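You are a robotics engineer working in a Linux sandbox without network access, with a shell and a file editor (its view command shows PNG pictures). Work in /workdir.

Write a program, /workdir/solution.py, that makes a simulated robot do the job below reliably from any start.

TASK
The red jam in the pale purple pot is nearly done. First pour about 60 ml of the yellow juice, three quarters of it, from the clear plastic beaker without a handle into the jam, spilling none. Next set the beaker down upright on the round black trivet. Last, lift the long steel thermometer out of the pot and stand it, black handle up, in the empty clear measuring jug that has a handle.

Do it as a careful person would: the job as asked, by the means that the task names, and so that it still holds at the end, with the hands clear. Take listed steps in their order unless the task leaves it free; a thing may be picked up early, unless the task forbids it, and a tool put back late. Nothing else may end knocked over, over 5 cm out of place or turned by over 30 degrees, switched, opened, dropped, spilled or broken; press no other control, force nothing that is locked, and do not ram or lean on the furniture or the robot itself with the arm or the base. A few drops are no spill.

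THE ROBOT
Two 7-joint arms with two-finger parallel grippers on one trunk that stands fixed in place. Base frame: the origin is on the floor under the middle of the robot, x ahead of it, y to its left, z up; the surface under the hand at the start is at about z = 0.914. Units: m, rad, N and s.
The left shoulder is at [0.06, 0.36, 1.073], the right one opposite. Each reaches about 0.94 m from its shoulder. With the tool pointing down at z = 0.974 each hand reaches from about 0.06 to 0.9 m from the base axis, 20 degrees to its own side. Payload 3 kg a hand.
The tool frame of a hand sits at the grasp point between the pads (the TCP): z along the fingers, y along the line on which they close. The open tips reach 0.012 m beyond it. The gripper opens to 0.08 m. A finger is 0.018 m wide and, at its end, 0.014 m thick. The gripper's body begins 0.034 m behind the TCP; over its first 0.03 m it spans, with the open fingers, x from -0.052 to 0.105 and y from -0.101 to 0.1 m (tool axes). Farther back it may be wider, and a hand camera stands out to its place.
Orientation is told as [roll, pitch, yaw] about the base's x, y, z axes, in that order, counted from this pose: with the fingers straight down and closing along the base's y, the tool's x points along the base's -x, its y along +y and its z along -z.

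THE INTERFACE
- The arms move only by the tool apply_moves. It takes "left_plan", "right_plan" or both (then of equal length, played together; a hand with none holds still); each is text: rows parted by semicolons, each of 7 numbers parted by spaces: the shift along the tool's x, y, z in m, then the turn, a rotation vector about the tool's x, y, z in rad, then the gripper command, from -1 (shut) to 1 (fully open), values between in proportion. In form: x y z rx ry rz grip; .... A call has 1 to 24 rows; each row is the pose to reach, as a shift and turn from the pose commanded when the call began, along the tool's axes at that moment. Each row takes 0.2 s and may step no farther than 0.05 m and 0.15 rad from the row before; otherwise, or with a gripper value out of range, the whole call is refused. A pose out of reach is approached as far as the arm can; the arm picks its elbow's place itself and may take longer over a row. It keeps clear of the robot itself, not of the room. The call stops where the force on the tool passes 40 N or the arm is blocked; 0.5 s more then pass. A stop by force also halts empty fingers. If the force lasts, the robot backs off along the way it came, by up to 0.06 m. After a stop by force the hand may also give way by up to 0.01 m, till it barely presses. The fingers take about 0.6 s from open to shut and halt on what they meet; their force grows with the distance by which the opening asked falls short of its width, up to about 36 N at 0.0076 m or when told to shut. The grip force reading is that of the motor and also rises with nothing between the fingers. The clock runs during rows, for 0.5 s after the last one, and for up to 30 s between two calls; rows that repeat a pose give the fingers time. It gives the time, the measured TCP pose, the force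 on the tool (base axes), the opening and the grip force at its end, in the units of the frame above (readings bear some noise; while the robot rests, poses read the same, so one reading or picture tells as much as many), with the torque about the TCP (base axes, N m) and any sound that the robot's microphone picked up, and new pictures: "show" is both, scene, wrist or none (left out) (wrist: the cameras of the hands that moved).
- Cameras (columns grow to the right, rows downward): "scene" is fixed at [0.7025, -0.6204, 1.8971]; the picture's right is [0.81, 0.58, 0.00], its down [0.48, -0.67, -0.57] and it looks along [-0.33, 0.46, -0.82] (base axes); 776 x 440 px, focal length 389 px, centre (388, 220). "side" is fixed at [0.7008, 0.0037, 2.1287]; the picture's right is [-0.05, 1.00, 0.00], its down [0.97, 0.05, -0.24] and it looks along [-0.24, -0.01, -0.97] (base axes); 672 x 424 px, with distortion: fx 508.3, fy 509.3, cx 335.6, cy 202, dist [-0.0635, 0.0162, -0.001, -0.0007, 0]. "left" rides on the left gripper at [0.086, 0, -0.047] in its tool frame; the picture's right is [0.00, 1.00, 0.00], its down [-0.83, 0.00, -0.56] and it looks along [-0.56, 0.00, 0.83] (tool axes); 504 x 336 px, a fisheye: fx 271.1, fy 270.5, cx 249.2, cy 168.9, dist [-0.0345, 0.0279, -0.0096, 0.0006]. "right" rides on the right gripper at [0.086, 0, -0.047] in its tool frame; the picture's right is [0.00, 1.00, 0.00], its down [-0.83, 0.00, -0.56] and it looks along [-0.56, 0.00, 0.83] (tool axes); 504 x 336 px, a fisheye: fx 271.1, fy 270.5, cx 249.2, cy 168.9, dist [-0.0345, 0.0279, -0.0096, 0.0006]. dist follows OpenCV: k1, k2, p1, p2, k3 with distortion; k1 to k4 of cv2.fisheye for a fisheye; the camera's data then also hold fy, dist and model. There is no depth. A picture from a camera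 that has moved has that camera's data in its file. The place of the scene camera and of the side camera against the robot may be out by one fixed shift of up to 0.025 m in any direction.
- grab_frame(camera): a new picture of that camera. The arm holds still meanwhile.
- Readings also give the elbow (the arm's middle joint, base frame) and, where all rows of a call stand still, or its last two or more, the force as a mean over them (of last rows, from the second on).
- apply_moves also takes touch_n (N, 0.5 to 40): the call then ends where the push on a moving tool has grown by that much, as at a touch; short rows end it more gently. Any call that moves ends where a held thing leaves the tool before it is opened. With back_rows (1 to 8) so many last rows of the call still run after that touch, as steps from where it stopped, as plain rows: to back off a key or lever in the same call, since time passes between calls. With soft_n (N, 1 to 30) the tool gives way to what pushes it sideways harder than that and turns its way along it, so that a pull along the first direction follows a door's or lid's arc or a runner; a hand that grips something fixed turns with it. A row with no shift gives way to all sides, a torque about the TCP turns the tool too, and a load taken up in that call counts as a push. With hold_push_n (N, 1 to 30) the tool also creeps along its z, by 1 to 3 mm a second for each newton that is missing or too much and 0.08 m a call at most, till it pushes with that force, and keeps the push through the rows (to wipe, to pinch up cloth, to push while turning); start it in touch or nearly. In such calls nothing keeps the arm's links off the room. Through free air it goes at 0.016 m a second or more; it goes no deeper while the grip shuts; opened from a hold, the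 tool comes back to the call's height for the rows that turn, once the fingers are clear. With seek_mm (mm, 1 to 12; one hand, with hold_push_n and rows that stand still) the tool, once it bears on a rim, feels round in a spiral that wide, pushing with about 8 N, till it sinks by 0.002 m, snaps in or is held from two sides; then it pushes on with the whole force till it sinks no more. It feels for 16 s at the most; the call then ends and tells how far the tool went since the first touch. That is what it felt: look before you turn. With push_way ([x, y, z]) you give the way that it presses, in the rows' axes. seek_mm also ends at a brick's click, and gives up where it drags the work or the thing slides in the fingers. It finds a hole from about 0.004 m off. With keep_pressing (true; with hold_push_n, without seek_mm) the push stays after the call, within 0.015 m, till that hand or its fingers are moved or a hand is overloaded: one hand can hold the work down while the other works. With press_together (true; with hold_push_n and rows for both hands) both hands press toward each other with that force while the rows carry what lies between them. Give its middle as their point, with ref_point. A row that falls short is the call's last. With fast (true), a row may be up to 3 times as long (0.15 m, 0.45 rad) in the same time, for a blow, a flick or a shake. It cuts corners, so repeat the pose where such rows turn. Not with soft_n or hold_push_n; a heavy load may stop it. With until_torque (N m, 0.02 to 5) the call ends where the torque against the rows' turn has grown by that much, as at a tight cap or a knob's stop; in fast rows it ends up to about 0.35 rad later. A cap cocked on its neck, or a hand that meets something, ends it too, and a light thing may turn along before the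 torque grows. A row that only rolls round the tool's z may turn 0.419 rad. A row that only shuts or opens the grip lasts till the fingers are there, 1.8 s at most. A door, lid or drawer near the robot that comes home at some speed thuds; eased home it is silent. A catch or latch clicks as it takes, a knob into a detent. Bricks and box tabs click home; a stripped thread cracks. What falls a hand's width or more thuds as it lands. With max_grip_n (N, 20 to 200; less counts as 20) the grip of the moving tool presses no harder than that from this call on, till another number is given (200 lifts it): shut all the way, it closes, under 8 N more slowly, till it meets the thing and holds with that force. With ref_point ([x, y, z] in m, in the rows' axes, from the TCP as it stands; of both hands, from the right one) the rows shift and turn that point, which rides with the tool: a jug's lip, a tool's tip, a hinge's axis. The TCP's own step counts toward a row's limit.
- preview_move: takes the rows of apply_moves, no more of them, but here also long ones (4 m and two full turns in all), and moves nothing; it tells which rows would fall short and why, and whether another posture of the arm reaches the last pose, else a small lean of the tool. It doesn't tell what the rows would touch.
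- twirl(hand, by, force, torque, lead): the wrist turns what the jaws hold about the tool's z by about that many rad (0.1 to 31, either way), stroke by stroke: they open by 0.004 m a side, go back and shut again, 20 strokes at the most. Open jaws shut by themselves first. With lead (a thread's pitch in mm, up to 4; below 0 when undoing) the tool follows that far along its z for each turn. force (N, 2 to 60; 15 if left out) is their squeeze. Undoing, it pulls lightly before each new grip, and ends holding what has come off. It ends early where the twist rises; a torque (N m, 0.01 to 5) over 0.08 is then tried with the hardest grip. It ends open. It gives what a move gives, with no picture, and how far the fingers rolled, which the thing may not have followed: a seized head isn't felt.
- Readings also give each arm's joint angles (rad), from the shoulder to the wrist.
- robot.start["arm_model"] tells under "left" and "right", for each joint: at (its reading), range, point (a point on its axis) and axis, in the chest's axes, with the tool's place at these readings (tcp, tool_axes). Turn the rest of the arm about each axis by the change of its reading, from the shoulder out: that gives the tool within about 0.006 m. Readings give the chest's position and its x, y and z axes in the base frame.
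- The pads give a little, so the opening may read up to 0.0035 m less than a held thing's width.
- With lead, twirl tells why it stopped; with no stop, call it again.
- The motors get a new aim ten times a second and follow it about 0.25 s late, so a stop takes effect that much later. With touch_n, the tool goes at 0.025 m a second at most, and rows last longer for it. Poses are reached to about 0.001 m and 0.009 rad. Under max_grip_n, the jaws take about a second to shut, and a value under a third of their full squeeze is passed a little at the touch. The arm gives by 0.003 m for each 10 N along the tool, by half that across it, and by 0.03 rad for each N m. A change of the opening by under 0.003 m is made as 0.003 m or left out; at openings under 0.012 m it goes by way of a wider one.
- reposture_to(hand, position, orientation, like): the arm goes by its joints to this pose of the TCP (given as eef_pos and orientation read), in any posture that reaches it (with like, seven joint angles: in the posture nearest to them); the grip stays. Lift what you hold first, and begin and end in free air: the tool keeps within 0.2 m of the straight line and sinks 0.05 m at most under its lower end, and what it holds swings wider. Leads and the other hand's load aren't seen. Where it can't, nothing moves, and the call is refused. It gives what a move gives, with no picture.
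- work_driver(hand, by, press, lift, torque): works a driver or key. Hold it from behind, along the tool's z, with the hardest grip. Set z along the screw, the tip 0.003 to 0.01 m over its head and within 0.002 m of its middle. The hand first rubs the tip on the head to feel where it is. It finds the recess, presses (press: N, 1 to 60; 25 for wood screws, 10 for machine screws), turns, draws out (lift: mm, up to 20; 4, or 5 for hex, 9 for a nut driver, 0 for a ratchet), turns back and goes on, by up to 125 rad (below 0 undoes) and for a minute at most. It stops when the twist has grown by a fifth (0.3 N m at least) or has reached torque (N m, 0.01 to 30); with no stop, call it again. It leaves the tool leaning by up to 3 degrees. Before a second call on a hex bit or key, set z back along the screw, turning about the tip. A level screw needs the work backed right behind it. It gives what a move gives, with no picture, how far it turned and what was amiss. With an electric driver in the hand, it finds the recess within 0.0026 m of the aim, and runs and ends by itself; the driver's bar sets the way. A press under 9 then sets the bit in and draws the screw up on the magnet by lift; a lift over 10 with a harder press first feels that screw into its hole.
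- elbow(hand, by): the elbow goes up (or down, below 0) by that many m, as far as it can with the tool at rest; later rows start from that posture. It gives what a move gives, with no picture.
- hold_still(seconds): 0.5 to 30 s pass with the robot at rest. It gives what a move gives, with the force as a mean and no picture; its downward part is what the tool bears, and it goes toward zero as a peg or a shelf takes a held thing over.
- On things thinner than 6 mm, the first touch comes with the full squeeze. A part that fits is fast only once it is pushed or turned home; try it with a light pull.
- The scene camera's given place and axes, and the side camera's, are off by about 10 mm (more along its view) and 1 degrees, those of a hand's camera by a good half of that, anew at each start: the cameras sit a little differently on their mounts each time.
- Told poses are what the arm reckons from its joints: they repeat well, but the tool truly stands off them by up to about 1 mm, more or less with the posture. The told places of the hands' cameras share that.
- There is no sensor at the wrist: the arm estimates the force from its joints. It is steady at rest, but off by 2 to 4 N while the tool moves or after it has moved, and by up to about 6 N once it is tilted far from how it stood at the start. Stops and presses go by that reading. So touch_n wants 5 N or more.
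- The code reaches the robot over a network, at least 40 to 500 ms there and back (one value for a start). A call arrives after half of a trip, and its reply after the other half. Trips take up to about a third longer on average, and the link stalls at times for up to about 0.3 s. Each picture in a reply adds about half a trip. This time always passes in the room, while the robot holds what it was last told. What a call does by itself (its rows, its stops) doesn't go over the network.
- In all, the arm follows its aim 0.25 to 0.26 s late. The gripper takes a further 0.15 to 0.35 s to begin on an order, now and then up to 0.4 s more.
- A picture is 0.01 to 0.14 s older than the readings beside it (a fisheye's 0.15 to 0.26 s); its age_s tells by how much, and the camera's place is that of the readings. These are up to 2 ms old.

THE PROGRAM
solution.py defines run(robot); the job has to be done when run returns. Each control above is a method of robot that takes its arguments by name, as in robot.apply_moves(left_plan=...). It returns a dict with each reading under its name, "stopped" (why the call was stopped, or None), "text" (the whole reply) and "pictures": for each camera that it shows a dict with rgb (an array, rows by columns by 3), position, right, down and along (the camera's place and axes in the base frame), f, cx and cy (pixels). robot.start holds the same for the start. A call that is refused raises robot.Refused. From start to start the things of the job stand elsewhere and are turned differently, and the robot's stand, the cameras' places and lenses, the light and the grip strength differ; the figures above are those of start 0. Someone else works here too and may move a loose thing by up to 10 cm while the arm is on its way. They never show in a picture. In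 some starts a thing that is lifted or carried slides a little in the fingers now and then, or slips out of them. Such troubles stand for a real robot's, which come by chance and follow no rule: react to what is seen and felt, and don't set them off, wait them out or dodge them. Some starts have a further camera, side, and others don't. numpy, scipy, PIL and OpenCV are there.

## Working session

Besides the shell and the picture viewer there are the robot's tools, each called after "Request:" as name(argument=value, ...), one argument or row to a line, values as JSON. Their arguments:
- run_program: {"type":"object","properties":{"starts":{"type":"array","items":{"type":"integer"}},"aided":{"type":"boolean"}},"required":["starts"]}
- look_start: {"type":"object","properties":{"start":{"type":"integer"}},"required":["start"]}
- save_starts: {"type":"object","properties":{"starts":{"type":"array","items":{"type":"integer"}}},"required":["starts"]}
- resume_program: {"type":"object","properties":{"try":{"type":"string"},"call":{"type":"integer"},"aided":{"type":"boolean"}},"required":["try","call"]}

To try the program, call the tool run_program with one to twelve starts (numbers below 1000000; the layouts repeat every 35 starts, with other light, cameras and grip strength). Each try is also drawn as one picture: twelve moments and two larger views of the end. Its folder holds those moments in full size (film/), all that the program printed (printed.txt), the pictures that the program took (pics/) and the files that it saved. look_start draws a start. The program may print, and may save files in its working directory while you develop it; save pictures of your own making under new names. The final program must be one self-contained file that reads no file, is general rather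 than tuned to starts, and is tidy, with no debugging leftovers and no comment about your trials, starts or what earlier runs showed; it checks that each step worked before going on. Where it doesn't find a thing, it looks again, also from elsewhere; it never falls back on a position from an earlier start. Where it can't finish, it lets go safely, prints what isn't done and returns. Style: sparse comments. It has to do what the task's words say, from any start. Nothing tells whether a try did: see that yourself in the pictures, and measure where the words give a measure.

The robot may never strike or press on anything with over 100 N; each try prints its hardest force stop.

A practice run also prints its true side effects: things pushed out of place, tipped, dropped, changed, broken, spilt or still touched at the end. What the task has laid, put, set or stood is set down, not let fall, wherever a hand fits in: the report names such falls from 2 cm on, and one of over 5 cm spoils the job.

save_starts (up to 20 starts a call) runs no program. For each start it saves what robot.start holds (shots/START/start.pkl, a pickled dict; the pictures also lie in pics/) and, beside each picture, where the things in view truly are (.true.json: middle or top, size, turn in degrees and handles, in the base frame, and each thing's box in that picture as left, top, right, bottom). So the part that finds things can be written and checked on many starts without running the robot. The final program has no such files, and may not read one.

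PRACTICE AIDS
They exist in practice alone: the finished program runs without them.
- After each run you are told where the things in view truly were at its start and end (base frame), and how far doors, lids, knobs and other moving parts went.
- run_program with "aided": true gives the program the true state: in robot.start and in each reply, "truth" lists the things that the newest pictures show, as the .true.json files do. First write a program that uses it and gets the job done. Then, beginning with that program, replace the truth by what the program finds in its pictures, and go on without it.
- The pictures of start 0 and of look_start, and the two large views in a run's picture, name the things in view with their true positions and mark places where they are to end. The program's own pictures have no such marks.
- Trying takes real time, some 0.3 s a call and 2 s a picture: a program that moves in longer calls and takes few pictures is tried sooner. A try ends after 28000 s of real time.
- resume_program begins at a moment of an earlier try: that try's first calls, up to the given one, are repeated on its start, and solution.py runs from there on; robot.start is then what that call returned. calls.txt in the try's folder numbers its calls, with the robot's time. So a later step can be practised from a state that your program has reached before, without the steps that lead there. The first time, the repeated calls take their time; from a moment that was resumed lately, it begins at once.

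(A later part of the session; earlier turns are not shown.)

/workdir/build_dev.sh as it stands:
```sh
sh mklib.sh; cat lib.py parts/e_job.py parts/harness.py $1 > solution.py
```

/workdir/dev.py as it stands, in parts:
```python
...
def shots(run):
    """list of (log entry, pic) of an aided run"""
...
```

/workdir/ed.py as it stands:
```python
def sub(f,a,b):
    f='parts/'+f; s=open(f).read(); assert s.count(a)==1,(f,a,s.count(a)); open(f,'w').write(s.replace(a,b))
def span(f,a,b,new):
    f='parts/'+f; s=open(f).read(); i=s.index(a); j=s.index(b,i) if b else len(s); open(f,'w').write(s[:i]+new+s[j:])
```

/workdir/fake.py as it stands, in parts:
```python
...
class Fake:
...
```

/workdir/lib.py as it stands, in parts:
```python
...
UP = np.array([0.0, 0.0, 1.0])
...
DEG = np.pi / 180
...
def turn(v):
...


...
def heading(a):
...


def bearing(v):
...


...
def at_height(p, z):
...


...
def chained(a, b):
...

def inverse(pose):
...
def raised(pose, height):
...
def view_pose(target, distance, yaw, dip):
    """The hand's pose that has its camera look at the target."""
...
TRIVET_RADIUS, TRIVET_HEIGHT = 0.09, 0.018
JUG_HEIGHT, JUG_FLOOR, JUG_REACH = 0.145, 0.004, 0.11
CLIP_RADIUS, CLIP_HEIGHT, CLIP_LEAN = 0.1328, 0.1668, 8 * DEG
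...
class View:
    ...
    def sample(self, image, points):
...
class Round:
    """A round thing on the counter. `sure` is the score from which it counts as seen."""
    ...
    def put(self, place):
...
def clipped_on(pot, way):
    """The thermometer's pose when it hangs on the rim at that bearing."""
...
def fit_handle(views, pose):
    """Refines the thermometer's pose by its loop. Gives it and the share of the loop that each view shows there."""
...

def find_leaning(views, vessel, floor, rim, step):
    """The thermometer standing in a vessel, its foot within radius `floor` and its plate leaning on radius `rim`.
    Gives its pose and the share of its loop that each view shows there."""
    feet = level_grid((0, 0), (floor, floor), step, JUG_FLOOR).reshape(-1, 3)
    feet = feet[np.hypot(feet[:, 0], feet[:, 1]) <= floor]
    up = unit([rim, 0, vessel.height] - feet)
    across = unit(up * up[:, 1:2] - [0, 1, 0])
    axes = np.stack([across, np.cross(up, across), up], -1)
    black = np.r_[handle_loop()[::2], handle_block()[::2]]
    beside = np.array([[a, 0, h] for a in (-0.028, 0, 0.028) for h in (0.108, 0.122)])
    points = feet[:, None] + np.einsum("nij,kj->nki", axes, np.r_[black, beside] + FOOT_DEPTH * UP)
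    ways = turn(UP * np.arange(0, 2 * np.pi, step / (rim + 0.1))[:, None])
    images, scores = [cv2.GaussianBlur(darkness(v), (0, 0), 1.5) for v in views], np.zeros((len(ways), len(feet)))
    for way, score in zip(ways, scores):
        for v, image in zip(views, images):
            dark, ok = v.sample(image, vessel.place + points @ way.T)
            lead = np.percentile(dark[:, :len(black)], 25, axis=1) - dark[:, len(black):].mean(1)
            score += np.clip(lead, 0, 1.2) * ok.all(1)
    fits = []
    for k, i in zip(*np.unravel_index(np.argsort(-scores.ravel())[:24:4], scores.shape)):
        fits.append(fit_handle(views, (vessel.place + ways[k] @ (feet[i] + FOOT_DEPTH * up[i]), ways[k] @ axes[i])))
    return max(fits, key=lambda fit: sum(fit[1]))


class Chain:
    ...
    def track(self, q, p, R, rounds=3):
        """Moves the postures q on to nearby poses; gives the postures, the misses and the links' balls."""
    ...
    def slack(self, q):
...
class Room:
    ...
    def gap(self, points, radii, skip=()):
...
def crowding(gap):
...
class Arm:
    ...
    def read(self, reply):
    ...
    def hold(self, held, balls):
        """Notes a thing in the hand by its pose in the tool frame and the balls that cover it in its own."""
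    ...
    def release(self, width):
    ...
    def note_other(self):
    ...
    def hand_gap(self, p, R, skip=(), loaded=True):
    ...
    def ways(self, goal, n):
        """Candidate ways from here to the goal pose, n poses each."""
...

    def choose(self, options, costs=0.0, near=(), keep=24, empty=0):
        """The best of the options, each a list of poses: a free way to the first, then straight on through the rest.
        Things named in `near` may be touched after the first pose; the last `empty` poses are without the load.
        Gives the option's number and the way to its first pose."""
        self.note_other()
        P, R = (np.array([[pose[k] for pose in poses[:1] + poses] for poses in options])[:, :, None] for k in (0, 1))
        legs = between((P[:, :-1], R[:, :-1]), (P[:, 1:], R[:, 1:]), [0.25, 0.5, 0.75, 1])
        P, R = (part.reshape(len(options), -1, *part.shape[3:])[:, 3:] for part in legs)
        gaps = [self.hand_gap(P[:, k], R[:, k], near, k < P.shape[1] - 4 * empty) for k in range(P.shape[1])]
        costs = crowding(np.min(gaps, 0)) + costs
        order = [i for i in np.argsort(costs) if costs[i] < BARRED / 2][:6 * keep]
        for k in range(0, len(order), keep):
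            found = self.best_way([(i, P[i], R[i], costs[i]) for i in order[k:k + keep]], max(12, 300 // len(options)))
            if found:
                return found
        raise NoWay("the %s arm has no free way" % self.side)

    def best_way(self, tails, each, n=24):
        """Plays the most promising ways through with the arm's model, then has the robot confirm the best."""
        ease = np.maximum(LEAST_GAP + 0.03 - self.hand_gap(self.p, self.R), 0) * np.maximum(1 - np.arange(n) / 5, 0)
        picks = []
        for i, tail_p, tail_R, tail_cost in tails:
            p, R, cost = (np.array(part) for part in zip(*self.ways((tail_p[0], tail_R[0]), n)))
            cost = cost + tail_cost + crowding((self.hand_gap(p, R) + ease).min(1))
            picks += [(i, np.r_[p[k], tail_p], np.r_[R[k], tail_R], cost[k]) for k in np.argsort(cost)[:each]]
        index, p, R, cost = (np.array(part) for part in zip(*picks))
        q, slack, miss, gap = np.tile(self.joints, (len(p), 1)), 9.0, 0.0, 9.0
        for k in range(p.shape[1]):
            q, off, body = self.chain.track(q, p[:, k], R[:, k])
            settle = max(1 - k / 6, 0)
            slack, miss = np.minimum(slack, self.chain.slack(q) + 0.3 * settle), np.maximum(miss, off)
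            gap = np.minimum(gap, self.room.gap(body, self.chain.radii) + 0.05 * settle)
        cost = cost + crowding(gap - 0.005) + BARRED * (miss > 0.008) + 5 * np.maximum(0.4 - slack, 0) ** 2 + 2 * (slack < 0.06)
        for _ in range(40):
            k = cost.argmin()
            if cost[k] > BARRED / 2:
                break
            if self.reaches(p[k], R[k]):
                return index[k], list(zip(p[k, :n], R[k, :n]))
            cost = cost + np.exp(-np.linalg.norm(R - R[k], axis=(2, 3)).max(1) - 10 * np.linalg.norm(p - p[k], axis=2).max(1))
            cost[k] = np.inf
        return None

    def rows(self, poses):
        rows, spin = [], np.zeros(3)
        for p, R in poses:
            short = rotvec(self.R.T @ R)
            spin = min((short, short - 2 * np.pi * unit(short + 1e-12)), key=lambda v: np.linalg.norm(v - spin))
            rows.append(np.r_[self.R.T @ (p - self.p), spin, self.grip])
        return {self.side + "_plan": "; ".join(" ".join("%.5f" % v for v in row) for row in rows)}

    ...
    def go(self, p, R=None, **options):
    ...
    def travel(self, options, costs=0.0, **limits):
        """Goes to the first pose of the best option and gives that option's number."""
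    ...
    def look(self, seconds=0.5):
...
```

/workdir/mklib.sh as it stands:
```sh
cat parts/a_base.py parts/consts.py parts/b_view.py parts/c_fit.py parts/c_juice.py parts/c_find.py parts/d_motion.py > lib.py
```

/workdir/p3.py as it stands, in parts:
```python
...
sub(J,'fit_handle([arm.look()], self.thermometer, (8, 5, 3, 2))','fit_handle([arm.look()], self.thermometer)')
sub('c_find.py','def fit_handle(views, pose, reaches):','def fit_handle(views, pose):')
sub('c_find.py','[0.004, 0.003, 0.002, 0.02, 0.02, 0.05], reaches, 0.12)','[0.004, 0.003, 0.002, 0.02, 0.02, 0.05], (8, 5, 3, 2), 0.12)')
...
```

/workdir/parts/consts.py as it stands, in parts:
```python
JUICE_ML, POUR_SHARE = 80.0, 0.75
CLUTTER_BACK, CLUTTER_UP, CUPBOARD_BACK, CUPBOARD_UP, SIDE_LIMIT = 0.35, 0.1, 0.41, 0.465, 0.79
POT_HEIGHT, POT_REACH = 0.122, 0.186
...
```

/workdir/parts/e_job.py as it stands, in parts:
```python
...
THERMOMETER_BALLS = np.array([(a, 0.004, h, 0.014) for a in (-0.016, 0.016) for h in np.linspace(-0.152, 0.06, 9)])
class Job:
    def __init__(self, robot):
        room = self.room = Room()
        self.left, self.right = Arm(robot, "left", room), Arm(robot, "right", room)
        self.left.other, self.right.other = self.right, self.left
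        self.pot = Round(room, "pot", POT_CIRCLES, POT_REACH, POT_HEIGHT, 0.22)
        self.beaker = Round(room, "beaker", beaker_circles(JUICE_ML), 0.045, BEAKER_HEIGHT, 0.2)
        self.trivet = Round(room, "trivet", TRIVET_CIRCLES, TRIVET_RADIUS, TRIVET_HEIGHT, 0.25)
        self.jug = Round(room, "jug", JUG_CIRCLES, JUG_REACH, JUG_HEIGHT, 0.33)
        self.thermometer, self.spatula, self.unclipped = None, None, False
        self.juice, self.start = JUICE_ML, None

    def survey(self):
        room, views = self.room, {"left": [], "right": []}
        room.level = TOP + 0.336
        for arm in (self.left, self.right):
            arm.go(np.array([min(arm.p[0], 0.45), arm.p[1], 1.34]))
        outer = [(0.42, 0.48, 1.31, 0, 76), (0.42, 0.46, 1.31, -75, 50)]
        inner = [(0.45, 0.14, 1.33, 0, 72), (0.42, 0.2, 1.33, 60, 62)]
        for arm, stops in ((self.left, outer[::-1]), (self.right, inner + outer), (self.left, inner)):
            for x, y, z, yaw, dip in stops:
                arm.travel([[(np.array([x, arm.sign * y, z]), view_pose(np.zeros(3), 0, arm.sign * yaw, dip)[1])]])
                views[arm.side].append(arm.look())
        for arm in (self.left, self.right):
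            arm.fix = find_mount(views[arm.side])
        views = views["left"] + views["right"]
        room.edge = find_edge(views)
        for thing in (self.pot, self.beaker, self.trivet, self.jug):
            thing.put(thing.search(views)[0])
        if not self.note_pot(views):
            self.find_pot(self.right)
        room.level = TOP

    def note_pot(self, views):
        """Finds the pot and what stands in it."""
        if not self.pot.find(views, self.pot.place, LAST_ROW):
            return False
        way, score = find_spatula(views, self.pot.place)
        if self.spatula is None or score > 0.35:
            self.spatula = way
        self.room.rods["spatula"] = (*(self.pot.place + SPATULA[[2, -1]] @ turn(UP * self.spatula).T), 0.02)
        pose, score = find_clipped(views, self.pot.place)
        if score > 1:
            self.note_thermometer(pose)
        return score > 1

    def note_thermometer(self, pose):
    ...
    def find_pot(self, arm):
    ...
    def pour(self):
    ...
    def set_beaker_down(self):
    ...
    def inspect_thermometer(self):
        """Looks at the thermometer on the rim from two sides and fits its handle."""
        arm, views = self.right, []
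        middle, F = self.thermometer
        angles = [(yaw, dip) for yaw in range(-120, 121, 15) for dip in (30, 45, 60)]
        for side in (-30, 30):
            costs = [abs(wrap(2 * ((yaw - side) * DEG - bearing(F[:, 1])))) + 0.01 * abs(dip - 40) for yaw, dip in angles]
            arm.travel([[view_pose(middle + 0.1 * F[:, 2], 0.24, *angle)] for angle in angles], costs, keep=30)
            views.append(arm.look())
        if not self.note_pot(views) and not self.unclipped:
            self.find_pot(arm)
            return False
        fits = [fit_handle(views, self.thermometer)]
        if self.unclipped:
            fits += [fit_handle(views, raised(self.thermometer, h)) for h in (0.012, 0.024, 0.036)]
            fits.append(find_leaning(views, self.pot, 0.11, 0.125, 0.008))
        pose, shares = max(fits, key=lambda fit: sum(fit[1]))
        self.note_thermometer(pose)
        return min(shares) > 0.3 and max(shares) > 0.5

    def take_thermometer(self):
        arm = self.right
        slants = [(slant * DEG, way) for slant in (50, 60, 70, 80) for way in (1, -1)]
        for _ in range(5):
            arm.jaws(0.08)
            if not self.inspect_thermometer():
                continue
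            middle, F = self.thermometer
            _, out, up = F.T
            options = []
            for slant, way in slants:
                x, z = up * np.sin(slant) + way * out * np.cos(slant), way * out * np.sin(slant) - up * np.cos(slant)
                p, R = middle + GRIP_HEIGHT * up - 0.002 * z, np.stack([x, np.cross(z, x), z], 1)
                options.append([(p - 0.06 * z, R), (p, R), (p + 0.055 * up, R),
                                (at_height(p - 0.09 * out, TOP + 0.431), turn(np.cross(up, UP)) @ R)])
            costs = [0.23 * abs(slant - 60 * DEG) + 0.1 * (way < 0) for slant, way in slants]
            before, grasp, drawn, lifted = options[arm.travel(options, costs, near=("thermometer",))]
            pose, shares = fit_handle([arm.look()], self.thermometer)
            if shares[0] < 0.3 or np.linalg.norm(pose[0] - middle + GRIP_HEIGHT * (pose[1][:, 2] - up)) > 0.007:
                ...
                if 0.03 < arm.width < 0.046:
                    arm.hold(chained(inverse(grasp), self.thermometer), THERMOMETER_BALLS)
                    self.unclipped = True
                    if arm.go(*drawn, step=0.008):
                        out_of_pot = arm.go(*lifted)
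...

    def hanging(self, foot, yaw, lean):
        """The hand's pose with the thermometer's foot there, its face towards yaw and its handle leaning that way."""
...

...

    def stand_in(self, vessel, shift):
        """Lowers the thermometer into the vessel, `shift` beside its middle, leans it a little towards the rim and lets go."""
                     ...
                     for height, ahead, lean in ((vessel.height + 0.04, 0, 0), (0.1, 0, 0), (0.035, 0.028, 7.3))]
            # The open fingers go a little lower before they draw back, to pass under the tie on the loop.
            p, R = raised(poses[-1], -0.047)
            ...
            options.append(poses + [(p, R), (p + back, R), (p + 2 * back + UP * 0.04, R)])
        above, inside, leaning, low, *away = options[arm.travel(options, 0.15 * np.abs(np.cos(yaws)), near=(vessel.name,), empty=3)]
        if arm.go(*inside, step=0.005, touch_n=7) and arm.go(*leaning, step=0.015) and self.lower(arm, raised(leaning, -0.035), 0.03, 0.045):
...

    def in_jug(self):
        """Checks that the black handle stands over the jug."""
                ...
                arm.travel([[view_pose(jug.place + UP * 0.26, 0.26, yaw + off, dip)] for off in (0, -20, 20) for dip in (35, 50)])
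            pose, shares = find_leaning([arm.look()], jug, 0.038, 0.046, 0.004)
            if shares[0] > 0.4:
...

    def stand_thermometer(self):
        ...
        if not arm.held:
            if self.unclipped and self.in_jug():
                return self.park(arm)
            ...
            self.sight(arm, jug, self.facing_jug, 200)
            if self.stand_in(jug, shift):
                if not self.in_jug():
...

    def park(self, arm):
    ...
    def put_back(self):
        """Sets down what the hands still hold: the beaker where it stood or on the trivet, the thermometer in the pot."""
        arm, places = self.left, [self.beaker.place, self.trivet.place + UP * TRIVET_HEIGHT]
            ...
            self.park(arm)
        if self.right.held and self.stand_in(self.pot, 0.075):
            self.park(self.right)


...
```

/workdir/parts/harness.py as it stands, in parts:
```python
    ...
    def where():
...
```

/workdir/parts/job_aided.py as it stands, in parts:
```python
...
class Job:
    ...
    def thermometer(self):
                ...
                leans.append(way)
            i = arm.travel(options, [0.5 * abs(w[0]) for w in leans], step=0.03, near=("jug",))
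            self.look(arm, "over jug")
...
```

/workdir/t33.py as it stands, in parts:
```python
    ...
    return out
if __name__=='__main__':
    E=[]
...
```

Request:
run_program(
  starts=[169,166],
  aided=true,
)

```text
start 169: the program ran to its end; ended at 127 s after 77 calls; force stops 0; side effects: none; picture: runs/028_start169/film.png
truly, at the start (base frame, m): measuring beaker middle [0.554, 0.273, 0.965], turned -14.0 degrees; jam pot middle [0.508, -0.039, 0.975], turned -21.0 degrees; trivet top [0.44, 0.465, 0.932], turned -62.0 degrees; jam thermometer middle [0.596, 0.068, 1.08], turned -40.0 degrees; measuring jug top [0.479, -0.519, 0.918], turned -122.0 degrees; thermometer clip middle [0.599, 0.067, 1.024], turned to -7.7 degrees (shut -19.0, open 25.0); strawberry middle [0.66, -0.27, 0.929], turned -90.0 degrees; strawberry middle [0.65, -0.365, 0.929], turned 111.0 degrees; strawberry middle [0.7, -0.32, 0.93], turned -23.0 degrees; dotted spatula middle [0.401, -0.032, 1.015], turned 87.0 degrees; strawberry middle [0.74, -0.286, 0.927], turned 46.0 degrees; strawberry middle [0.75, -0.355, 0.93], turned 178.0 degrees; bruised strawberry middle [0.709, -0.407, 0.927], turned -113.0 degrees; measuring jug middle [0.471, -0.532, 0.986], turned -122.0 degrees
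truly, at the end (base frame, m): measuring beaker middle [0.554, 0.273, 0.965], turned -14.0 degrees; jam pot middle [0.508, -0.039, 0.975], turned -21.0 degrees; trivet top [0.44, 0.465, 0.932], turned -62.0 degrees; jam thermometer middle [0.595, 0.069, 1.085], turned -39.0 degrees; thermometer clip middle [0.598, 0.069, 1.029], turned to -8.2 degrees (shut -19.0, open 25.0); dotted spatula middle [0.401, -0.032, 1.015], turned 88.0 degrees; dial middle [0.805, 0.115, 0.962], turned to 0.0 degrees (shut 0.0, open 355.0); jar lid middle [0.795, 0.23, 0.994], turned -80.0 degrees; kitchen timer middle [0.805, 0.115, 0.931], turned -100.0 degrees; capped canning jar middle [0.795, 0.23, 0.956], turned -80.0 degrees; trivet middle [0.44, 0.465, 0.923], turned -62.0 degrees; strawberry middle [0.66, -0.27, 0.929], turned -90.0 degrees
truly, parts that move: thermometer clip turns from -19 (shut) to 25 (open) degrees: -7.7 at the start, -19 to -7.5 on the way, -8.2 at the end; dial turns from 0 (shut) to 355 (open) degrees: 0 at the start, 0 to 0 on the way, 0 at the end
p0.55(1); b0.35(1); t0.71(1); j0.35(1); p0.59(1); clip 46 2.2; p0.35(2); clip 49 2.5; loop [0.7 0.9]; loop [0.8]; closed 0.0389 19.7
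w38.6 t72; 
 20N 74 0.0386 19.6 [-4.  7. -0.] [0. 1. 0.]
 20N 86 0.0386 19.5 [-4.  7. -0.] [0. 1. 0.]
 20N 97 0.0386 19.5 [-4.  7. -0.] [0. 1. 0.]
 full 100 0.0383 40.9 [-4.  7. -0.] [0. 1. 0.]
 full 112 0.0383 40.4 [-4.  7. -0.] [0. 1. 0.]True [-0.0007 -0.0003  0.0005]
SLID [ 5 -1 -1]; 
 clip 122 0.0371 34.9 [-6.  8.  5.] [1. 1. 3.]
 left 127 0.08 0.1 {'name': 'jam thermometer', 'centre': [0.595, 0.069, 1.085], 'size': [0.07, 0.024, 0.327], 'yaw': -39.0, 'tilt': 8, 'foot_top_z': [0.921, 1.25]} [ 1. -0.  1.]end t 127

start 166: the program ran to its end; ended at 131 s after 77 calls; force stops 0; side effects: none; picture: runs/028_start166/film.png
truly, at the start (base frame, m): measuring beaker middle [0.611, 0.251, 0.965], turned -175.0 degrees; jam pot middle [0.502, -0.121, 0.975], turned 8.0 degrees; trivet top [0.439, 0.254, 0.932], turned -179.0 degrees; jam thermometer middle [0.527, 0.015, 1.08], turned -11.0 degrees; measuring jug top [0.416, -0.605, 0.918], turned 129.0 degrees; thermometer clip middle [0.531, 0.016, 1.024], turned to -7.7 degrees (shut -19.0, open 25.0); dotted spatula middle [0.405, -0.167, 1.015], turned 116.0 degrees; jar lid middle [0.745, 0.18, 0.994], turned -80.0 degrees
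truly, at the end (base frame, m): measuring beaker middle [0.611, 0.251, 0.965], turned -175.0 degrees; jam pot middle [0.502, -0.121, 0.975], turned 8.0 degrees; trivet top [0.439, 0.254, 0.932], turned -179.0 degrees; jam thermometer middle [0.526, 0.016, 1.08], turned -11.0 degrees; measuring jug top [0.416, -0.605, 0.918], turned 129.0 degrees; thermometer clip middle [0.531, 0.016, 1.024], turned to -7.6 degrees (shut -19.0, open 25.0); dotted spatula middle [0.405, -0.167, 1.015], turned 117.0 degrees; dial middle [0.755, 0.065, 0.962], turned to 0.0 degrees (shut 0.0, open 355.0); jar lid middle [0.745, 0.18, 0.994], turned -80.0 degrees; kitchen timer middle [0.755, 0.065, 0.931], turned -100.0 degrees; capped canning jar middle [0.745, 0.18, 0.956], turned -80.0 degrees; trivet middle [0.439, 0.254, 0.923], turned -179.0 degrees; strawberry middle [0.61, -0.32, 0.929], turned -90.0 degrees
truly, parts that move: thermometer clip turns from -19 (shut) to 25 (open) degrees: -7.7 at the start, -19 to -7.6 on the way, -7.6 at the end; dial turns from 0 (shut) to 355 (open) degrees: 0 at the start, 0 to 0 on the way, 0 at the end
p0.55(2); b0.29(1); t0.68(1); j0.28(1); p0.56(2); clip 74 2.3; p0.31(2); clip 78 2.4; loop [0.9 0.8]; loop [0.7]; closed 0.0388 17.8
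w38.7 t74; 
 20N 76 0.0387 17.4 [-3.  6. -1.] [1. 1. 1.]
 20N 88 0.0387 17.4 [-3.  6. -1.] [1. 1. 1.]
 20N 100 0.0387 17.6 [-3.  6. -1.] [1. 1. 1.]
 full 103 0.0384 30.0 [-3.  6. -2.] [1. 1. 1.]
 full 115 0.0384 31.4 [-3.  6. -2.] [1. 1. 1.]True [0.0001 0.0007 0.0002]

 clip 126 0.0385 31.5 [-4.  5. -1.] [1. 2. 2.]
 left 131 0.0796 0.1 {'name': 'jam thermometer', 'centre': [0.526, 0.016, 1.08], 'size': [0.07, 0.024, 0.327], 'yaw': -11.0, 'tilt': 8, 'foot_top_z': [0.917, 1.244]} [0. 1. 2.]end t 131
```

```bash
cd /workdir
cat > p5.py <<'E'
from ed import *
J='e_job.py'
sub(J,'''        self.thermometer, self.spatula, self.unclipped = None, None, False
''','''        self.thermometer, self.spatula, self.grasp = None, None, None
''')
span(J,'''        if not self.note_pot(views) and not self.unclipped:''','''        self.note_thermometer(pose)
        return min''','''        if not self.note_pot(views):
            self.find_pot(arm)
            return False
        # After a slip the clip may hold it higher than before.
        fits = [fit_handle(views, raised(self.thermometer, h)) for h in ((0, 0.012, 0.024, 0.036) if self.grasp else (0,))]
        pose, shares = max(fits, key=lambda fit: sum(fit[1]))
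''')
sub(J,'''                    arm.hold(chained(inverse(grasp), self.thermometer), THERMOMETER_BALLS)
                    self.unclipped = True
''','''                    self.grasp = grasp, drawn, lifted
                    self.feel_thermometer()
''')
sub(J,'''    def hanging(self''','''    def feel_thermometer(self):
        """Notes how the thermometer hangs in the hand: its loop tapers, so the opening tells how far it has slid."""
        middle, F = chained(inverse(self.grasp[0]), self.thermometer)
        slid = np.interp(self.right.width, [0.0354, 0.0362, 0.0385, 0.0407], [0.018, 0.011, 0, -0.012])
        self.right.hold((middle + slid * F[:, 2], F), THERMOMETER_BALLS)

    def hanging(self''')
span(J,'    def stand_in(self','''            # The open fingers''','''    def stand_in_jug(self, shift):
        """Lowers the thermometer into the jug, `shift` beside its middle, leans it on the rim and lets go."""
        arm, yaws, options = self.right, np.arange(0, 360, 15) * DEG, []
        self.feel_thermometer()
        for yaw in yaws:
            poses = [self.hanging(self.jug.place + UP * (JUG_FLOOR + height) + (shift + ahead) * heading(yaw), yaw, lean * DEG)
                     for height, ahead, lean in ((JUG_HEIGHT + 0.04, 0, 0), (0.1, 0, 0), (0.035, 0.028, 7.3))]
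''')
sub(J,'near=(vessel.name,)','near=("jug",)')
sub(J,'self.stand_in(jug, shift)','self.stand_in_jug(shift)')
sub(J,'if self.unclipped and self.in_jug():','if "standing" in self.room.rods and self.in_jug():')
sub(J,'find_leaning([arm.look()], jug, 0.038, 0.046, 0.004)','find_leaning([arm.look()], jug.place)')
sub(J,'''        if self.right.held and self.stand_in(self.pot, 0.075):
            self.park(self.right)
''','''        arm = self.right
        if arm.held:
            grasp, drawn, lifted = self.grasp
            arm.travel([[lifted]])
            arm.go(*drawn, touch_n=10)
            arm.go(*grasp, step=0.003, touch_n=15)
            arm.release(0.08)
            arm.go(arm.p - 0.06 * arm.R[:, 2], step=0.01)
''')
sub(J,'the thermometer in the pot."""','the thermometer on the pot\'s rim."""')
C='c_find.py'
sub(C,'''def find_leaning(views, vessel, floor, rim, step):
    """The thermometer standing in a vessel, its foot within radius `floor` and its plate leaning on radius `rim`.
    Gives its pose and the share of its loop that each view shows there."""''','''def find_leaning(views, jug, floor=0.038, rim=0.046, step=0.004):
    """The thermometer standing in the jug, its foot within radius `floor` and its plate leaning on radius `rim`.
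    Gives its pose and the share of its loop that each view shows there."""''')
sub(C,'vessel.height','JUG_HEIGHT')
sub(C,'v.sample(image, vessel.place + points','v.sample(image, jug + points')
sub(C,'(vessel.place + ways[k]','(jug + ways[k]')
E
python3 p5.py; sh build_dev.sh
cat > t38.py <<'E'
import sys,time,traceback,os,types,numpy as np,pickle
S=types.ModuleType('S'); exec(open('lib.py').read()+open('parts/e_job.py').read(),S.__dict__)
from fake import Fake
def setup(n,jit=0,seed=0):
    r=Fake(n,S); T={t['name']:t for t in r.truth}; rng=np.random.default_rng(seed)
    def place(name):
        t=T[name]; return S.at_height(t.get('top',t.get('centre')),S.TOP)
    job=S.Job(r); job.room.edge=r.edge
    S.Arm.look=lambda self,s=.5: None
    S.Round.find=lambda self,*a: True
    S.Round.stays=lambda self,*a: True
    for th,name in((job.pot,'jam pot'),(job.beaker,'measuring beaker'),(job.trivet,'trivet'),(job.jug,'measuring jug')):
        th.put(place(name)+jit*np.r_[rng.uniform(-1,1,2),0])
    pot=place('jam pot'); cw=S.bearing(np.array(T['jam thermometer']['centre'])-pot)
    S.find_clipped=lambda v,p:(S.clipped_on(p,cw),3)
    S.find_spatula=lambda v,p:(cw+126*S.DEG,3)
    S.fit_handle=lambda v,pose:(pose,[1])
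    S.gauge=lambda v,pose,held,ml,d:(ml,held,1)
    S.find_leaning=lambda v,j:((j+S.UP*.167,np.eye(3)),[1])
    job.note_pot([])
    S.Job.lower=lambda self,arm,pose,*a: arm.go(*pose)
    for arm in(job.left,job.right): arm.go(np.array([min(arm.p[0],.45),arm.p[1],1.34]))
    for arm,(x,y,z,yaw,dip) in((job.right,(0.42, 0.46, 1.31, -75, 50)),(job.left,(0.42, 0.2, 1.33, 60, 62))):
        arm.travel([[(np.array([x, arm.sign * y, z]), S.view_pose(np.zeros(3), 0, arm.sign * yaw, dip)[1])]])
    rep=r.rep
    def rep2(text=''):
        o=rep(text)
        if o['right_grip_width']<.01: o['right_grip_width']=.0385
        return o
    r.rep=rep2
    return r,job
if __name__=='__main__':
    jit=float(sys.argv[1])
    for n in map(int,sys.argv[2:]):
        t=time.time(); out=[n]
        try:
            r,job=setup(n,jit,n)
            op=job.over_pot
            def over():
                x=op(); out.append(('lean',round(x[1]/S.DEG),np.round(x[0][0]-job.pot.place,3).tolist())); return x
            job.over_pot=over
            for s in(job.pour,job.set_beaker_down,job.stand_thermometer): s()
            out.append('ok')
        except Exception as e: out+=[repr(e),[f.name for f in traceback.extract_tb(e.__traceback__)][1:4]]
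        print(*out,round(time.time()-t),flush=True)
E
export OMP_NUM_THREADS=1; (python3 t38.py 0 $(seq 31 34) $(seq 0 13) > v/a.txt 2>&1 & python3 t38.py 0 $(seq 14 30) > v/b.txt 2>&1; wait); cat v/a.txt v/b.txt
```

```text
31 ('lean', 25, [-0.018, 0.03, 0.207]) ok 12
32 ('lean', 10, [-0.018, -0.03, 0.242]) ok 10
33 ('lean', 10, [0.017, 0.03, 0.207]) NoWay('the right arm has no free way') ['stand_thermometer', 'take_thermometer', 'travel'] 10
34 ('lean', 10, [0.0, 0.0, 0.207]) ok 10
0 ('lean', 10, [-0.035, 0.0, 0.182]) ok 11
1 ('lean', 10, [0.018, -0.03, 0.182]) ok 11
2 ('lean', 10, [0.018, -0.03, 0.207]) ok 12
3 ('lean', 10, [-0.035, 0.0, 0.207]) ok 10
4 ('lean', 10, [0.0, 0.0, 0.207]) ok 11
5 ('lean', 10, [0.017, -0.03, 0.207]) ok 11
6 ('lean', 10, [-0.018, -0.03, 0.207]) ok 11
7 ('lean', 10, [0.0, 0.0, 0.207]) ok 10
8 ('lean', 10, [0.0, 0.0, 0.207]) ok 11
9 ('lean', 10, [0.017, -0.03, 0.242]) ok 12
10 ('lean', 10, [0.0, 0.0, 0.207]) ok 11
11 ('lean', 10, [0.0, 0.0, 0.182]) ok 10
12 ('lean', 10, [0.018, -0.03, 0.242]) ok 12
13 ('lean', 10, [0.0, 0.0, 0.207]) ok 11
14 ('lean', 10, [0.0, 0.0, 0.207]) ok 12
15 ('lean', 10, [0.017, -0.03, 0.182]) ok 11
16 ('lean', 25, [-0.035, 0.0, 0.242]) ok 17
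17 ('lean', 10, [0.0, 0.0, 0.207]) ok 11
18 ('lean', 10, [0.0, 0.0, 0.207]) ok 11
19 ('lean', 10, [-0.018, -0.03, 0.207]) ok 11
20 ('lean', 10, [0.0, 0.0, 0.207]) ok 10
21 ('lean', 10, [0.0, 0.0, 0.207]) ok 10
22 ('lean', 10, [0.0, 0.0, 0.207]) ok 11
23 ('lean', 10, [0.0, 0.0, 0.207]) ok 11
24 ('lean', 10, [-0.018, -0.03, 0.207]) ok 12
25 ('lean', 10, [0.0, 0.0, 0.242]) ok 11
26 ('lean', 10, [0.017, -0.03, 0.182]) ok 12
27 NoWay('the left arm has no free way') ['pour', 'take_beaker', 'travel'] 0
28 ('lean', 10, [0.018, -0.03, 0.242]) ok 13
29 ('lean', 10, [-0.018, -0.03, 0.182]) ok 11
30 ('lean', 10, [0.0, 0.0, 0.242]) ok 11
```

```bash
cd /workdir; cat > t39.py <<'E'
import sys,numpy as np,t38
S=t38.S
src=open('lib.py').read()
i=src.index('    def choose('); j=src.index('    def rows(')
body=src[i:j].replace('''        for k in range(0, len(order), keep):''','''        DBG['o']=(len(options),len(order),np.round(np.sort(np.min(gaps,0))[::-1][:5],3)); DBG['b']=[]
        for k in range(0, len(order), keep):''').replace('''        cost = cost + crowding(gap - 0.005)''','''        DBG['b'].append(dict(n=len(p),hand=int((cost<50).sum()),reach=int((miss<.008).sum()),body=int((gap>.013).sum()),hr=int(((cost<50)&(miss<.008)).sum()),all=int(((cost<50)&(miss<.008)&(gap>.013)).sum()),bestgap=round(float(np.max(np.where((cost<50)&(miss<.008),gap,-9))),3),minmiss=round(float(miss.min()),3)))
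        cost = cost + crowding(gap - 0.005)''')
S.DBG={}
exec('class X:\n'+body,S.__dict__)
def choose(self,*a,**k):
    try: r=S.X.choose(self,*a,**k)
    finally:
        import traceback
        print([f.name for f in traceback.extract_stack() if hasattr(S.Job,f.name)],S.DBG['o'],*S.DBG['b'][:6],sep='\n    ')
    return r
S.Arm.choose=choose; S.Arm.best_way=S.X.best_way
n=int(sys.argv[1]); r,job=t38.setup(n); print('edge',r.edge,job.beaker.place,job.pot.place,job.jug.place,job.trivet.place)
try:
    for s in sys.argv[2:]: getattr(job,s)()
except S.Trouble as e: print(e)
E
python3 t39.py 27 take_beaker | tail -12; python3 t39.py 33 stand_thermometer | tail -12;  python3 t39.py 31 pour | tail -14; cat runs/027_start171/calls.txt | sed -n '48,70p' | tr '\n' ';'
```

```text
    (1, 1, array([0.126]))
    {'n': 52, 'hand': 51, 'reach': 52, 'body': 52, 'hr': 51, 'all': 51, 'bestgap': 0.191, 'minmiss': 0.0}
[]
    (1, 1, array([0.129]))
    {'n': 52, 'hand': 52, 'reach': 52, 'body': 52, 'hr': 52, 'all': 52, 'bestgap': 0.197, 'minmiss': 0.0}
edge 0.23999999999999994 [0.581 0.265 0.914] [ 0.396 -0.02   0.914] [ 0.374 -0.539  0.914] [0.367 0.58  0.914]
['take_beaker', 'sight']
    (11, 11, array([0.08 , 0.072, 0.072, 0.069, 0.017]))
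    {'n': 297, 'hand': 136, 'reach': 293, 'body': 157, 'hr': 136, 'all': 136, 'bestgap': 0.157, 'minmiss': 0.0}
['take_beaker']
    (24, 0, array([-0.001, -0.001, -0.001, -0.001, -0.001]))
the left arm has no free way
    (11, 11, array([0.127, 0.127, 0.127, 0.127, 0.127]))
    {'n': 297, 'hand': 297, 'reach': 297, 'body': 297, 'hr': 297, 'all': 297, 'bestgap': 0.241, 'minmiss': 0.0}
['stand_thermometer', 'take_thermometer', 'inspect_thermometer']
    (51, 17, array([0.093, 0.091, 0.09 , 0.089, 0.087]))
    {'n': 204, 'hand': 204, 'reach': 204, 'body': 204, 'hr': 204, 'all': 204, 'bestgap': 0.192, 'minmiss': 0.0}
['stand_thermometer', 'take_thermometer', 'inspect_thermometer']
    (51, 17, array([0.093, 0.091, 0.09 , 0.089, 0.087]))
    {'n': 204, 'hand': 204, 'reach': 204, 'body': 204, 'hr': 204, 'all': 204, 'bestgap': 0.159, 'minmiss': 0.0}
['stand_thermometer', 'take_thermometer']
    (8, 2, array([ 0.016,  0.015,  0.002, -0.007, -0.062]))
    {'n': 74, 'hand': 20, 'reach': 0, 'body': 62, 'hr': 0, 'all': 0, 'bestgap': -9.0, 'minmiss': 0.042}
the right arm has no free way
    {'n': 52, 'hand': 52, 'reach': 52, 'body': 52, 'hr': 52, 'all': 52, 'bestgap': 0.192, 'minmiss': 0.0}
[]
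    (1, 1, array([0.179]))
    {'n': 52, 'hand': 52, 'reach': 52, 'body': 52, 'hr': 52, 'all': 52, 'bestgap': 0.227, 'minmiss': 0.0}
edge 0.29 [0.332 0.2   0.914] [ 0.39  -0.064  0.914] [ 0.407 -0.599  0.914] [0.409 0.525 0.914]
['pour', 'take_beaker', 'sight']
    (11, 11, array([0.08, 0.08, 0.08, 0.08, 0.08]))
    {'n': 297, 'hand': 297, 'reach': 297, 'body': 297, 'hr': 297, 'all': 297, 'bestgap': 0.213, 'minmiss': 0.0}
['pour', 'take_beaker']
    (24, 13, array([0.048, 0.041, 0.037, 0.035, 0.035]))
    {'n': 156, 'hand': 156, 'reach': 156, 'body': 156, 'hr': 156, 'all': 156, 'bestgap': 0.122, 'minmiss': 0.0}
['pour', 'over_pot']
    (1512, 645, array([0.077, 0.076, 0.076, 0.075, 0.075]))
    {'n': 1440, 'hand': 1440, 'reach': 575, 'body': 995, 'hr': 575, 'all': 543, 'bestgap': 0.11, 'minmiss': 0.0}
48 57.8 s preview_move;49 59.3 s apply_moves;50 60.5 s hold_still;51 60.7 s grab_frame;52 61.4 s preview_move;53 65.3 s apply_moves;54 66.5 s hold_still;55 66.7 s grab_frame;56 70.4 s apply_moves;57 71.6 s hold_still;58 71.8 s grab_frame;59 73.5 s apply_moves;60 76.1 s apply_moves;61 80.2 s preview_move;62 83.5 s apply_moves;63 85.7 s apply_moves;64 90.2 s apply_moves;65 92.8 s apply_moves;66 94.3 s apply_moves;67 96.3 s apply_moves;68 96.6 s preview_move;69 98.9 s apply_moves;
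```

```bash
cd /workdir; python3 t39.py 33 pour set_beaker_down stand_thermometer | tail -5; python3 - <<'E'
import numpy as np,t38,collections
from fake import Fake
S=t38.S
D=collections.defaultdict(list)
for n in range(35):
    r=Fake(n,S)
    for t in r.truth:
        if 'centre' in t and 'size' in t and t['centre'][2]>.9:
            D[t['name']].append((t['centre'][0]-r.edge,t['centre'][1],max(t['size'][:2])/2,min(t['size'][:2])/2,t.get('foot_top_z',[0,t['centre'][2]+t['size'][2]/2])[1]-S.TOP,t.get('yaw',0)))
for k,v in sorted(D.items(),key=lambda kv:min(x[0]-x[2] for x in kv[1])):
    v=np.array(v)
    if (v[:,0]-v[:,2]).min()<.5: print(k,len(v),'x',v[:,0].min().round(3),v[:,0].max().round(3),'y',v[:,1].min().round(2),v[:,1].max().round(2),'half',v[0,2:4].round(3),'top',v[:,4].max().round(3),v[0,5])
E
```

```text
    {'n': 360, 'hand': 360, 'reach': 335, 'body': 336, 'hr': 335, 'all': 311, 'bestgap': 0.225, 'minmiss': 0.0}
['stand_thermometer', 'take_thermometer']
    (8, 3, array([0.036, 0.033, 0.016, 0.002, 0.002]))
    {'n': 111, 'hand': 75, 'reach': 19, 'body': 60, 'hr': 1, 'all': 0, 'bestgap': -0.047, 'minmiss': 0.0}
the right arm has no free way
jam pot 35 x 0.1 0.223 y -0.19 0.01 half [0.184 0.137] top 0.122 3.0
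jam thermometer 35 x -0.032 0.321 y -0.19 0.11 half [0.035 0.012] top 0.33 -16.0
measuring jug 8 x 0.074 0.186 y -0.52 -0.35 half [0.086 0.06 ] top 0.145 -82.0
trivet 9 x 0.087 0.134 y 0.28 0.56 half [0.09 0.09] top 0.018 10.0
measuring beaker 35 x 0.042 0.341 y 0.12 0.4 half [0.044 0.043] top 0.102 -84.0
dotted spatula 35 x 0.034 0.32 y -0.23 0.11 half [0.026 0.005] top 0.2 111.0
spoon rest 6 x 0.385 0.385 y 0.4 0.45 half [0.109 0.048] top 0.028 -6.0
strawberry 21 x 0.31 0.41 y -0.46 -0.27 half [0.02  0.016] top 0.036 46.0
bruised strawberry 4 x 0.369 0.37 y -0.51 -0.46 half [0.02  0.016] top 0.036 -113.0
ladle 3 x 0.555 0.555 y 0.39 0.39 half [0.154 0.041] top 0.087 -87.0
jar lid 24 x 0.455 0.455 y 0.13 0.23 half [0.035 0.035] top 0.087 -80.0
open canning jar 12 x 0.455 0.455 y 0.23 0.33 half [0.034 0.034] top 0.084 -60.0
capped canning jar 12 x 0.455 0.455 y 0.13 0.23 half [0.034 0.034] top 0.084 -80.0
kitchen timer 3 x 0.465 0.465 y 0.06 0.12 half [0.031 0.031] top 0.034 -100.0
```

```bash
cd /workdir; sed -i 's/CLUTTER_BACK, CLUTTER_UP, CUPBOARD_BACK, CUPBOARD_UP, SIDE_LIMIT = 0.35,/CLUTTER_BACK, CLUTTER_UP, CUPBOARD_BACK, CUPBOARD_UP, SIDE_LIMIT = 0.405,/' parts/consts.py; sh mklib.sh; cat > t40.py <<'E'
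import sys,numpy as np,t38
S=t38.S
for n in map(int,sys.argv[1:]):
    r,job=t38.setup(n); arm=job.right; job.park(job.left); arm.note_other()
    middle,F=job.thermometer; _,out,up=F.T
    print(n,'edge',round(r.edge,2),'pot',job.pot.place[:2],'bearing',round(S.bearing(out)/S.DEG))
    rng=np.random.default_rng(0)
    for way in(1,-1):
      for slant in np.array([50,60,70,80,90])*S.DEG:
        x, z = up * np.sin(slant) + way * out * np.cos(slant), way * out * np.sin(slant) - up * np.cos(slant)
        p, R = middle + S.GRIP_HEIGHT * up - 0.002 * z, np.stack([x, np.cross(z, x), z], 1)
        poses=[(p - 0.06 * z, R), (p, R), (p + 0.055 * up, R),(S.at_height(p - 0.09 * out, S.TOP + 0.431), S.turn(np.cross(up, S.UP)) @ R)]
        hg=[float(arm.hand_gap(P,RR,('thermometer',))) for P,RR in poses]
        q=rng.uniform(arm.chain.low,arm.chain.high,(300,7)); miss=0; gap=9; slack=9
        for k,(P,RR) in enumerate(poses):
            q,m,b=arm.chain.track(q,np.tile(P,(300,1)),np.tile(RR,(300,1,1)),30 if k==0 else 6)
            miss=np.maximum(miss,m); gap=np.minimum(gap,job.room.gap(b,arm.chain.radii)); slack=np.minimum(slack,arm.chain.slack(q))
        ok=(miss<.004)&(gap>.013); k=np.argmax(np.where(ok,slack,-9))
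        print('  ',way,round(slant/S.DEG),'hand',np.round(hg,3),'reach',(miss<.004).sum(),'ok',ok.sum(),'slack %.2f gap %.3f'%(slack[k],gap[k]),np.round(q[k],1) if ok.any() else '')
E
python3 t40.py 33; python3 -c "
import dev,numpy as np
for e in dev.shots('025_start173')[-7:]: print(e['tag'][-20:],np.round(e['p'],3),np.round(e['R'][:,2],2),np.round(e['q'],2))"
```

```text
33 edge 0.39 pot [ 0.605 -0.028] bearing 151
   1 50 hand [0.098 0.133 0.14  0.036] reach 0 ok 0 slack -0.45 gap -0.137 
   1 60 hand [0.068 0.109 0.116 0.016] reach 0 ok 0 slack 0.00 gap 0.018 
   1 70 hand [0.044 0.091 0.097 0.002] reach 0 ok 0 slack 0.00 gap 0.009 
   1 80 hand [ 0.042  0.077  0.084 -0.007] reach 91 ok 83 slack -0.07 gap 0.020 [ 0.6  1.1 -1.2  0.5  2.7  2.5  1.8]
   1 90 hand [ 0.09   0.099  0.076 -0.01 ] reach 81 ok 70 slack 0.28 gap 0.018 [ 0.7  0.9 -1.1  0.8  2.6  2.6  1.8]
   -1 50 hand [0.158 0.138 0.182 0.208] reach 103 ok 101 slack 1.02 gap 0.095 [-0.9 -0.4  1.5  1.6 -0.4  1.2 -1.9]
   -1 60 hand [0.16  0.126 0.181 0.211] reach 138 ok 135 slack 1.08 gap 0.097 [-0.8 -0.2  1.6  1.6 -0.9  1.3 -1.7]
   -1 70 hand [0.147 0.114 0.169 0.211] reach 130 ok 130 slack 1.05 gap 0.102 [-0.5  0.3  1.7  1.7 -1.5  1.7 -1.5]
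   -1 80 hand [0.127 0.102 0.157 0.211] reach 145 ok 130 slack 1.02 gap 0.097 [ 0.1 -0.   0.8  1.8 -1.4  1.4 -1.4]
   -1 90 hand [0.106 0.09  0.145 0.211] reach 144 ok 114 slack 0.99 gap 0.080 [ 1.5  0.  -0.6  1.8 -1.6  1.5 -1.3]
survey [0.42 0.2  1.33] [-0.05 -0.09 -0.99] [ 0.03 -0.45  0.23  1.84  0.21  1.76  1.32]
nd_thermometer/sight [ 0.512 -0.443  1.199] [ 0.   -0.5  -0.87] [ 0.55 -0.38 -0.44  2.14 -0.68  1.46 -1.31]
/inspect_thermometer [ 0.51 -0.01  1.32] [-0.05  0.18 -0.98] [ 0.81  0.05 -0.23  1.39  0.2   1.64 -1.23]
/inspect_thermometer [0.417 0.083 1.32 ] [ 0.18 -0.05 -0.98] [ 0.93  0.05  0.03  1.39 -0.18  1.64  1.2 ]
ter/take_thermometer [0.428 0.078 1.217] [ 0.79 -0.47 -0.38] [ 1.05  0.06  0.16  1.86 -1.15  1.6  -1.17]
nd_thermometer/sight [ 0.46 -0.28  1.38] [ 0.18 -0.68 -0.71] [ 0.76 -0.35 -0.12  1.76 -0.82  1.95 -1.41]
d_thermometer/in_jug [ 0.512 -0.415  1.219] [ 0.  -0.8 -0.6] [ 0.62 -0.3  -0.32  2.14 -0.96  1.66 -1.14]
```

```bash
cd /workdir; python3 t39.py 33 pour set_beaker_down | tail -9; python3 - <<'E'
import t38,numpy as np
r,job=t38.setup(33)
job.pour(); job.set_beaker_down(); print(job.left.p,job.left.joints)
job.right.note_other(); print(job.room.rods)
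E
```

```text
['set_beaker_down', 'sight']
    (18, 18, array([0.029, 0.029, 0.029, 0.029, 0.029]))
    {'n': 288, 'hand': 288, 'reach': 255, 'body': 288, 'hr': 255, 'all': 255, 'bestgap': 0.136, 'minmiss': 0.0}
['set_beaker_down', 'sight']
    (11, 11, array([0.08, 0.08, 0.08, 0.08, 0.08]))
    {'n': 297, 'hand': 297, 'reach': 271, 'body': 297, 'hr': 271, 'all': 271, 'bestgap': 0.219, 'minmiss': 0.0}
['set_beaker_down', 'park']
    (3, 3, array([0.265, 0.183, 0.182]))
    {'n': 132, 'hand': 132, 'reach': 132, 'body': 132, 'hr': 132, 'all': 132, 'bestgap': 0.241, 'minmiss': 0.0}
[0.36 0.5  1.33] [-1.40512666 -0.79492326  0.51421222  1.9604028   0.37802229  1.88479687
 -0.9062035 ]
{'spatula': (array([ 0.61745001, -0.13454781,  1.01845455]), array([ 0.62647099, -0.21174982,  1.106     ]), 0.02), 'thermometer': (array([0.49748866, 0.03471378, 1.02138392]), array([0.4726167 , 0.04869141, 1.22438887]), 0.036), 'forearm': (array([0.07109538, 0.18065291, 1.3454569 ]), array([0.30572211, 0.43074808, 1.53700231]), 0.12), 'wrist': (array([0.30572211, 0.43074808, 1.53700231]), array([0.36000036, 0.49998258, 1.38999621]), 0.11), 'camera': (array([0.36000036, 0.49998258, 1.38999621]), array([0.27400051, 0.49998233, 1.37699523]), 0.04)}
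```

```bash
cd /workdir; python3 - <<'E'
import t38,numpy as np
from fake import Fake
S=t38.S
for n in range(35):
    r=Fake(n,S); T={t['name']:t for t in r.truth}
    P=lambda k:np.array(T[k].get('top',T[k].get('centre')))[:2]-[r.edge,0]
    print(n,round(r.edge,2),*[np.round(P(k),2) for k in('jam pot','measuring beaker','trivet','measuring jug')],round(S.bearing(P('jam thermometer')-P('jam pot'))/S.DEG))
E
```

```text
0 0.34 [ 0.21 -0.13] [0.07 0.17] [0.11 0.47] [ 0.16 -0.49] 74
1 0.29 [ 0.14 -0.08] [0.13 0.2 ] [0.09 0.39] [ 0.14 -0.48] 64
2 0.24 [ 0.16 -0.16] [0.12 0.12] [0.09 0.32] [ 0.07 -0.6 ] 74
3 0.24 [ 0.15 -0.02] [0.11 0.24] [0.14 0.59] [ 0.18 -0.47] -15
4 0.34 [ 0.14 -0.04] [0.3  0.23] [0.12 0.43] [ 0.09 -0.45] -9
5 0.29 [ 0.22 -0.03] [0.1  0.18] [0.1  0.46] [ 0.14 -0.52] 69
6 0.29 [ 0.17 -0.01] [0.12 0.28] [0.11 0.52] [ 0.16 -0.47] 43
7 0.29 [ 0.11 -0.08] [0.22 0.2 ] [0.13 0.41] [ 0.13 -0.56] -16
8 0.29 [ 0.19 -0.08] [0.11 0.19] [0.09 0.41] [ 0.18 -0.46] -19
9 0.29 [ 0.21 -0.02] [0.04 0.23] [0.13 0.46] [ 0.11 -0.54] 78
10 0.29 [0.12 0.01] [0.33 0.27] [0.1  0.56] [ 0.07 -0.36] -15
11 0.24 [ 0.15 -0.13] [0.16 0.12] [0.1  0.38] [ 0.16 -0.52] 160
12 0.34 [ 0.14 -0.03] [0.25 0.24] [0.09 0.58] [ 0.13 -0.46] 71
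13 0.29 [ 0.15 -0.06] [0.07 0.21] [0.14 0.42] [ 0.09 -0.43] -19
14 0.29 [ 0.17 -0.04] [0.17 0.27] [0.15 0.46] [ 0.05 -0.53] -117
15 0.29 [ 0.2  -0.07] [0.06 0.18] [0.09 0.4 ] [ 0.1 -0.6] 75
16 0.34 [ 0.19 -0.19] [0.1  0.15] [0.13 0.38] [ 0.17 -0.54] 70
17 0.29 [ 0.12 -0.07] [0.16 0.24] [0.11 0.49] [ 0.09 -0.39] -10
18 0.29 [ 0.22 -0.01] [0.08 0.4 ] [0.11 0.6 ] [ 0.14 -0.55] -111
19 0.24 [ 0.17 -0.03] [0.13 0.24] [0.13 0.48] [ 0.11 -0.59] 54
20 0.29 [ 0.18 -0.07] [0.23 0.19] [0.09 0.42] [ 0.15 -0.48] -19
21 0.29 [ 0.13 -0.06] [0.3  0.25] [0.12 0.28] [ 0.19 -0.52] -3
22 0.29 [ 0.21 -0.05] [0.13 0.22] [0.1  0.46] [ 0.1  -0.37] -101
23 0.24 [ 0.17 -0.02] [0.04 0.24] [0.12 0.42] [ 0.15 -0.55] -126
24 0.34 [ 0.22 -0.11] [0.32 0.14] [0.1  0.32] [ 0.08 -0.4 ] 76
25 0.24 [ 0.21 -0.02] [0.11 0.24] [0.1  0.57] [ 0.16 -0.44] 166
26 0.29 [ 0.21 -0.12] [0.32 0.25] [0.15 0.25] [ 0.13 -0.6 ] 80
27 0.24 [ 0.16 -0.02] [0.34 0.26] [0.13 0.58] [ 0.13 -0.54] -100
28 0.24 [ 0.19 -0.1 ] [0.15 0.27] [0.12 0.49] [ 0.12 -0.47] 84
29 0.34 [ 0.17 -0.04] [0.21 0.27] [0.1  0.46] [ 0.14 -0.52] 51
30 0.34 [ 0.11 -0.09] [0.17 0.2 ] [0.11 0.52] [ 0.08 -0.53] 166
31 0.29 [ 0.1  -0.06] [0.04 0.2 ] [0.12 0.52] [ 0.12 -0.6 ] 162
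32 0.34 [ 0.17 -0.08] [0.23 0.18] [0.09 0.51] [ 0.1 -0.4] 63
33 0.39 [ 0.21 -0.03] [0.08 0.28] [0.09 0.51] [ 0.12 -0.47] 151
34 0.29 [ 0.14 -0.05] [0.32 0.24] [0.09 0.4 ] [ 0.08 -0.37] 152
```

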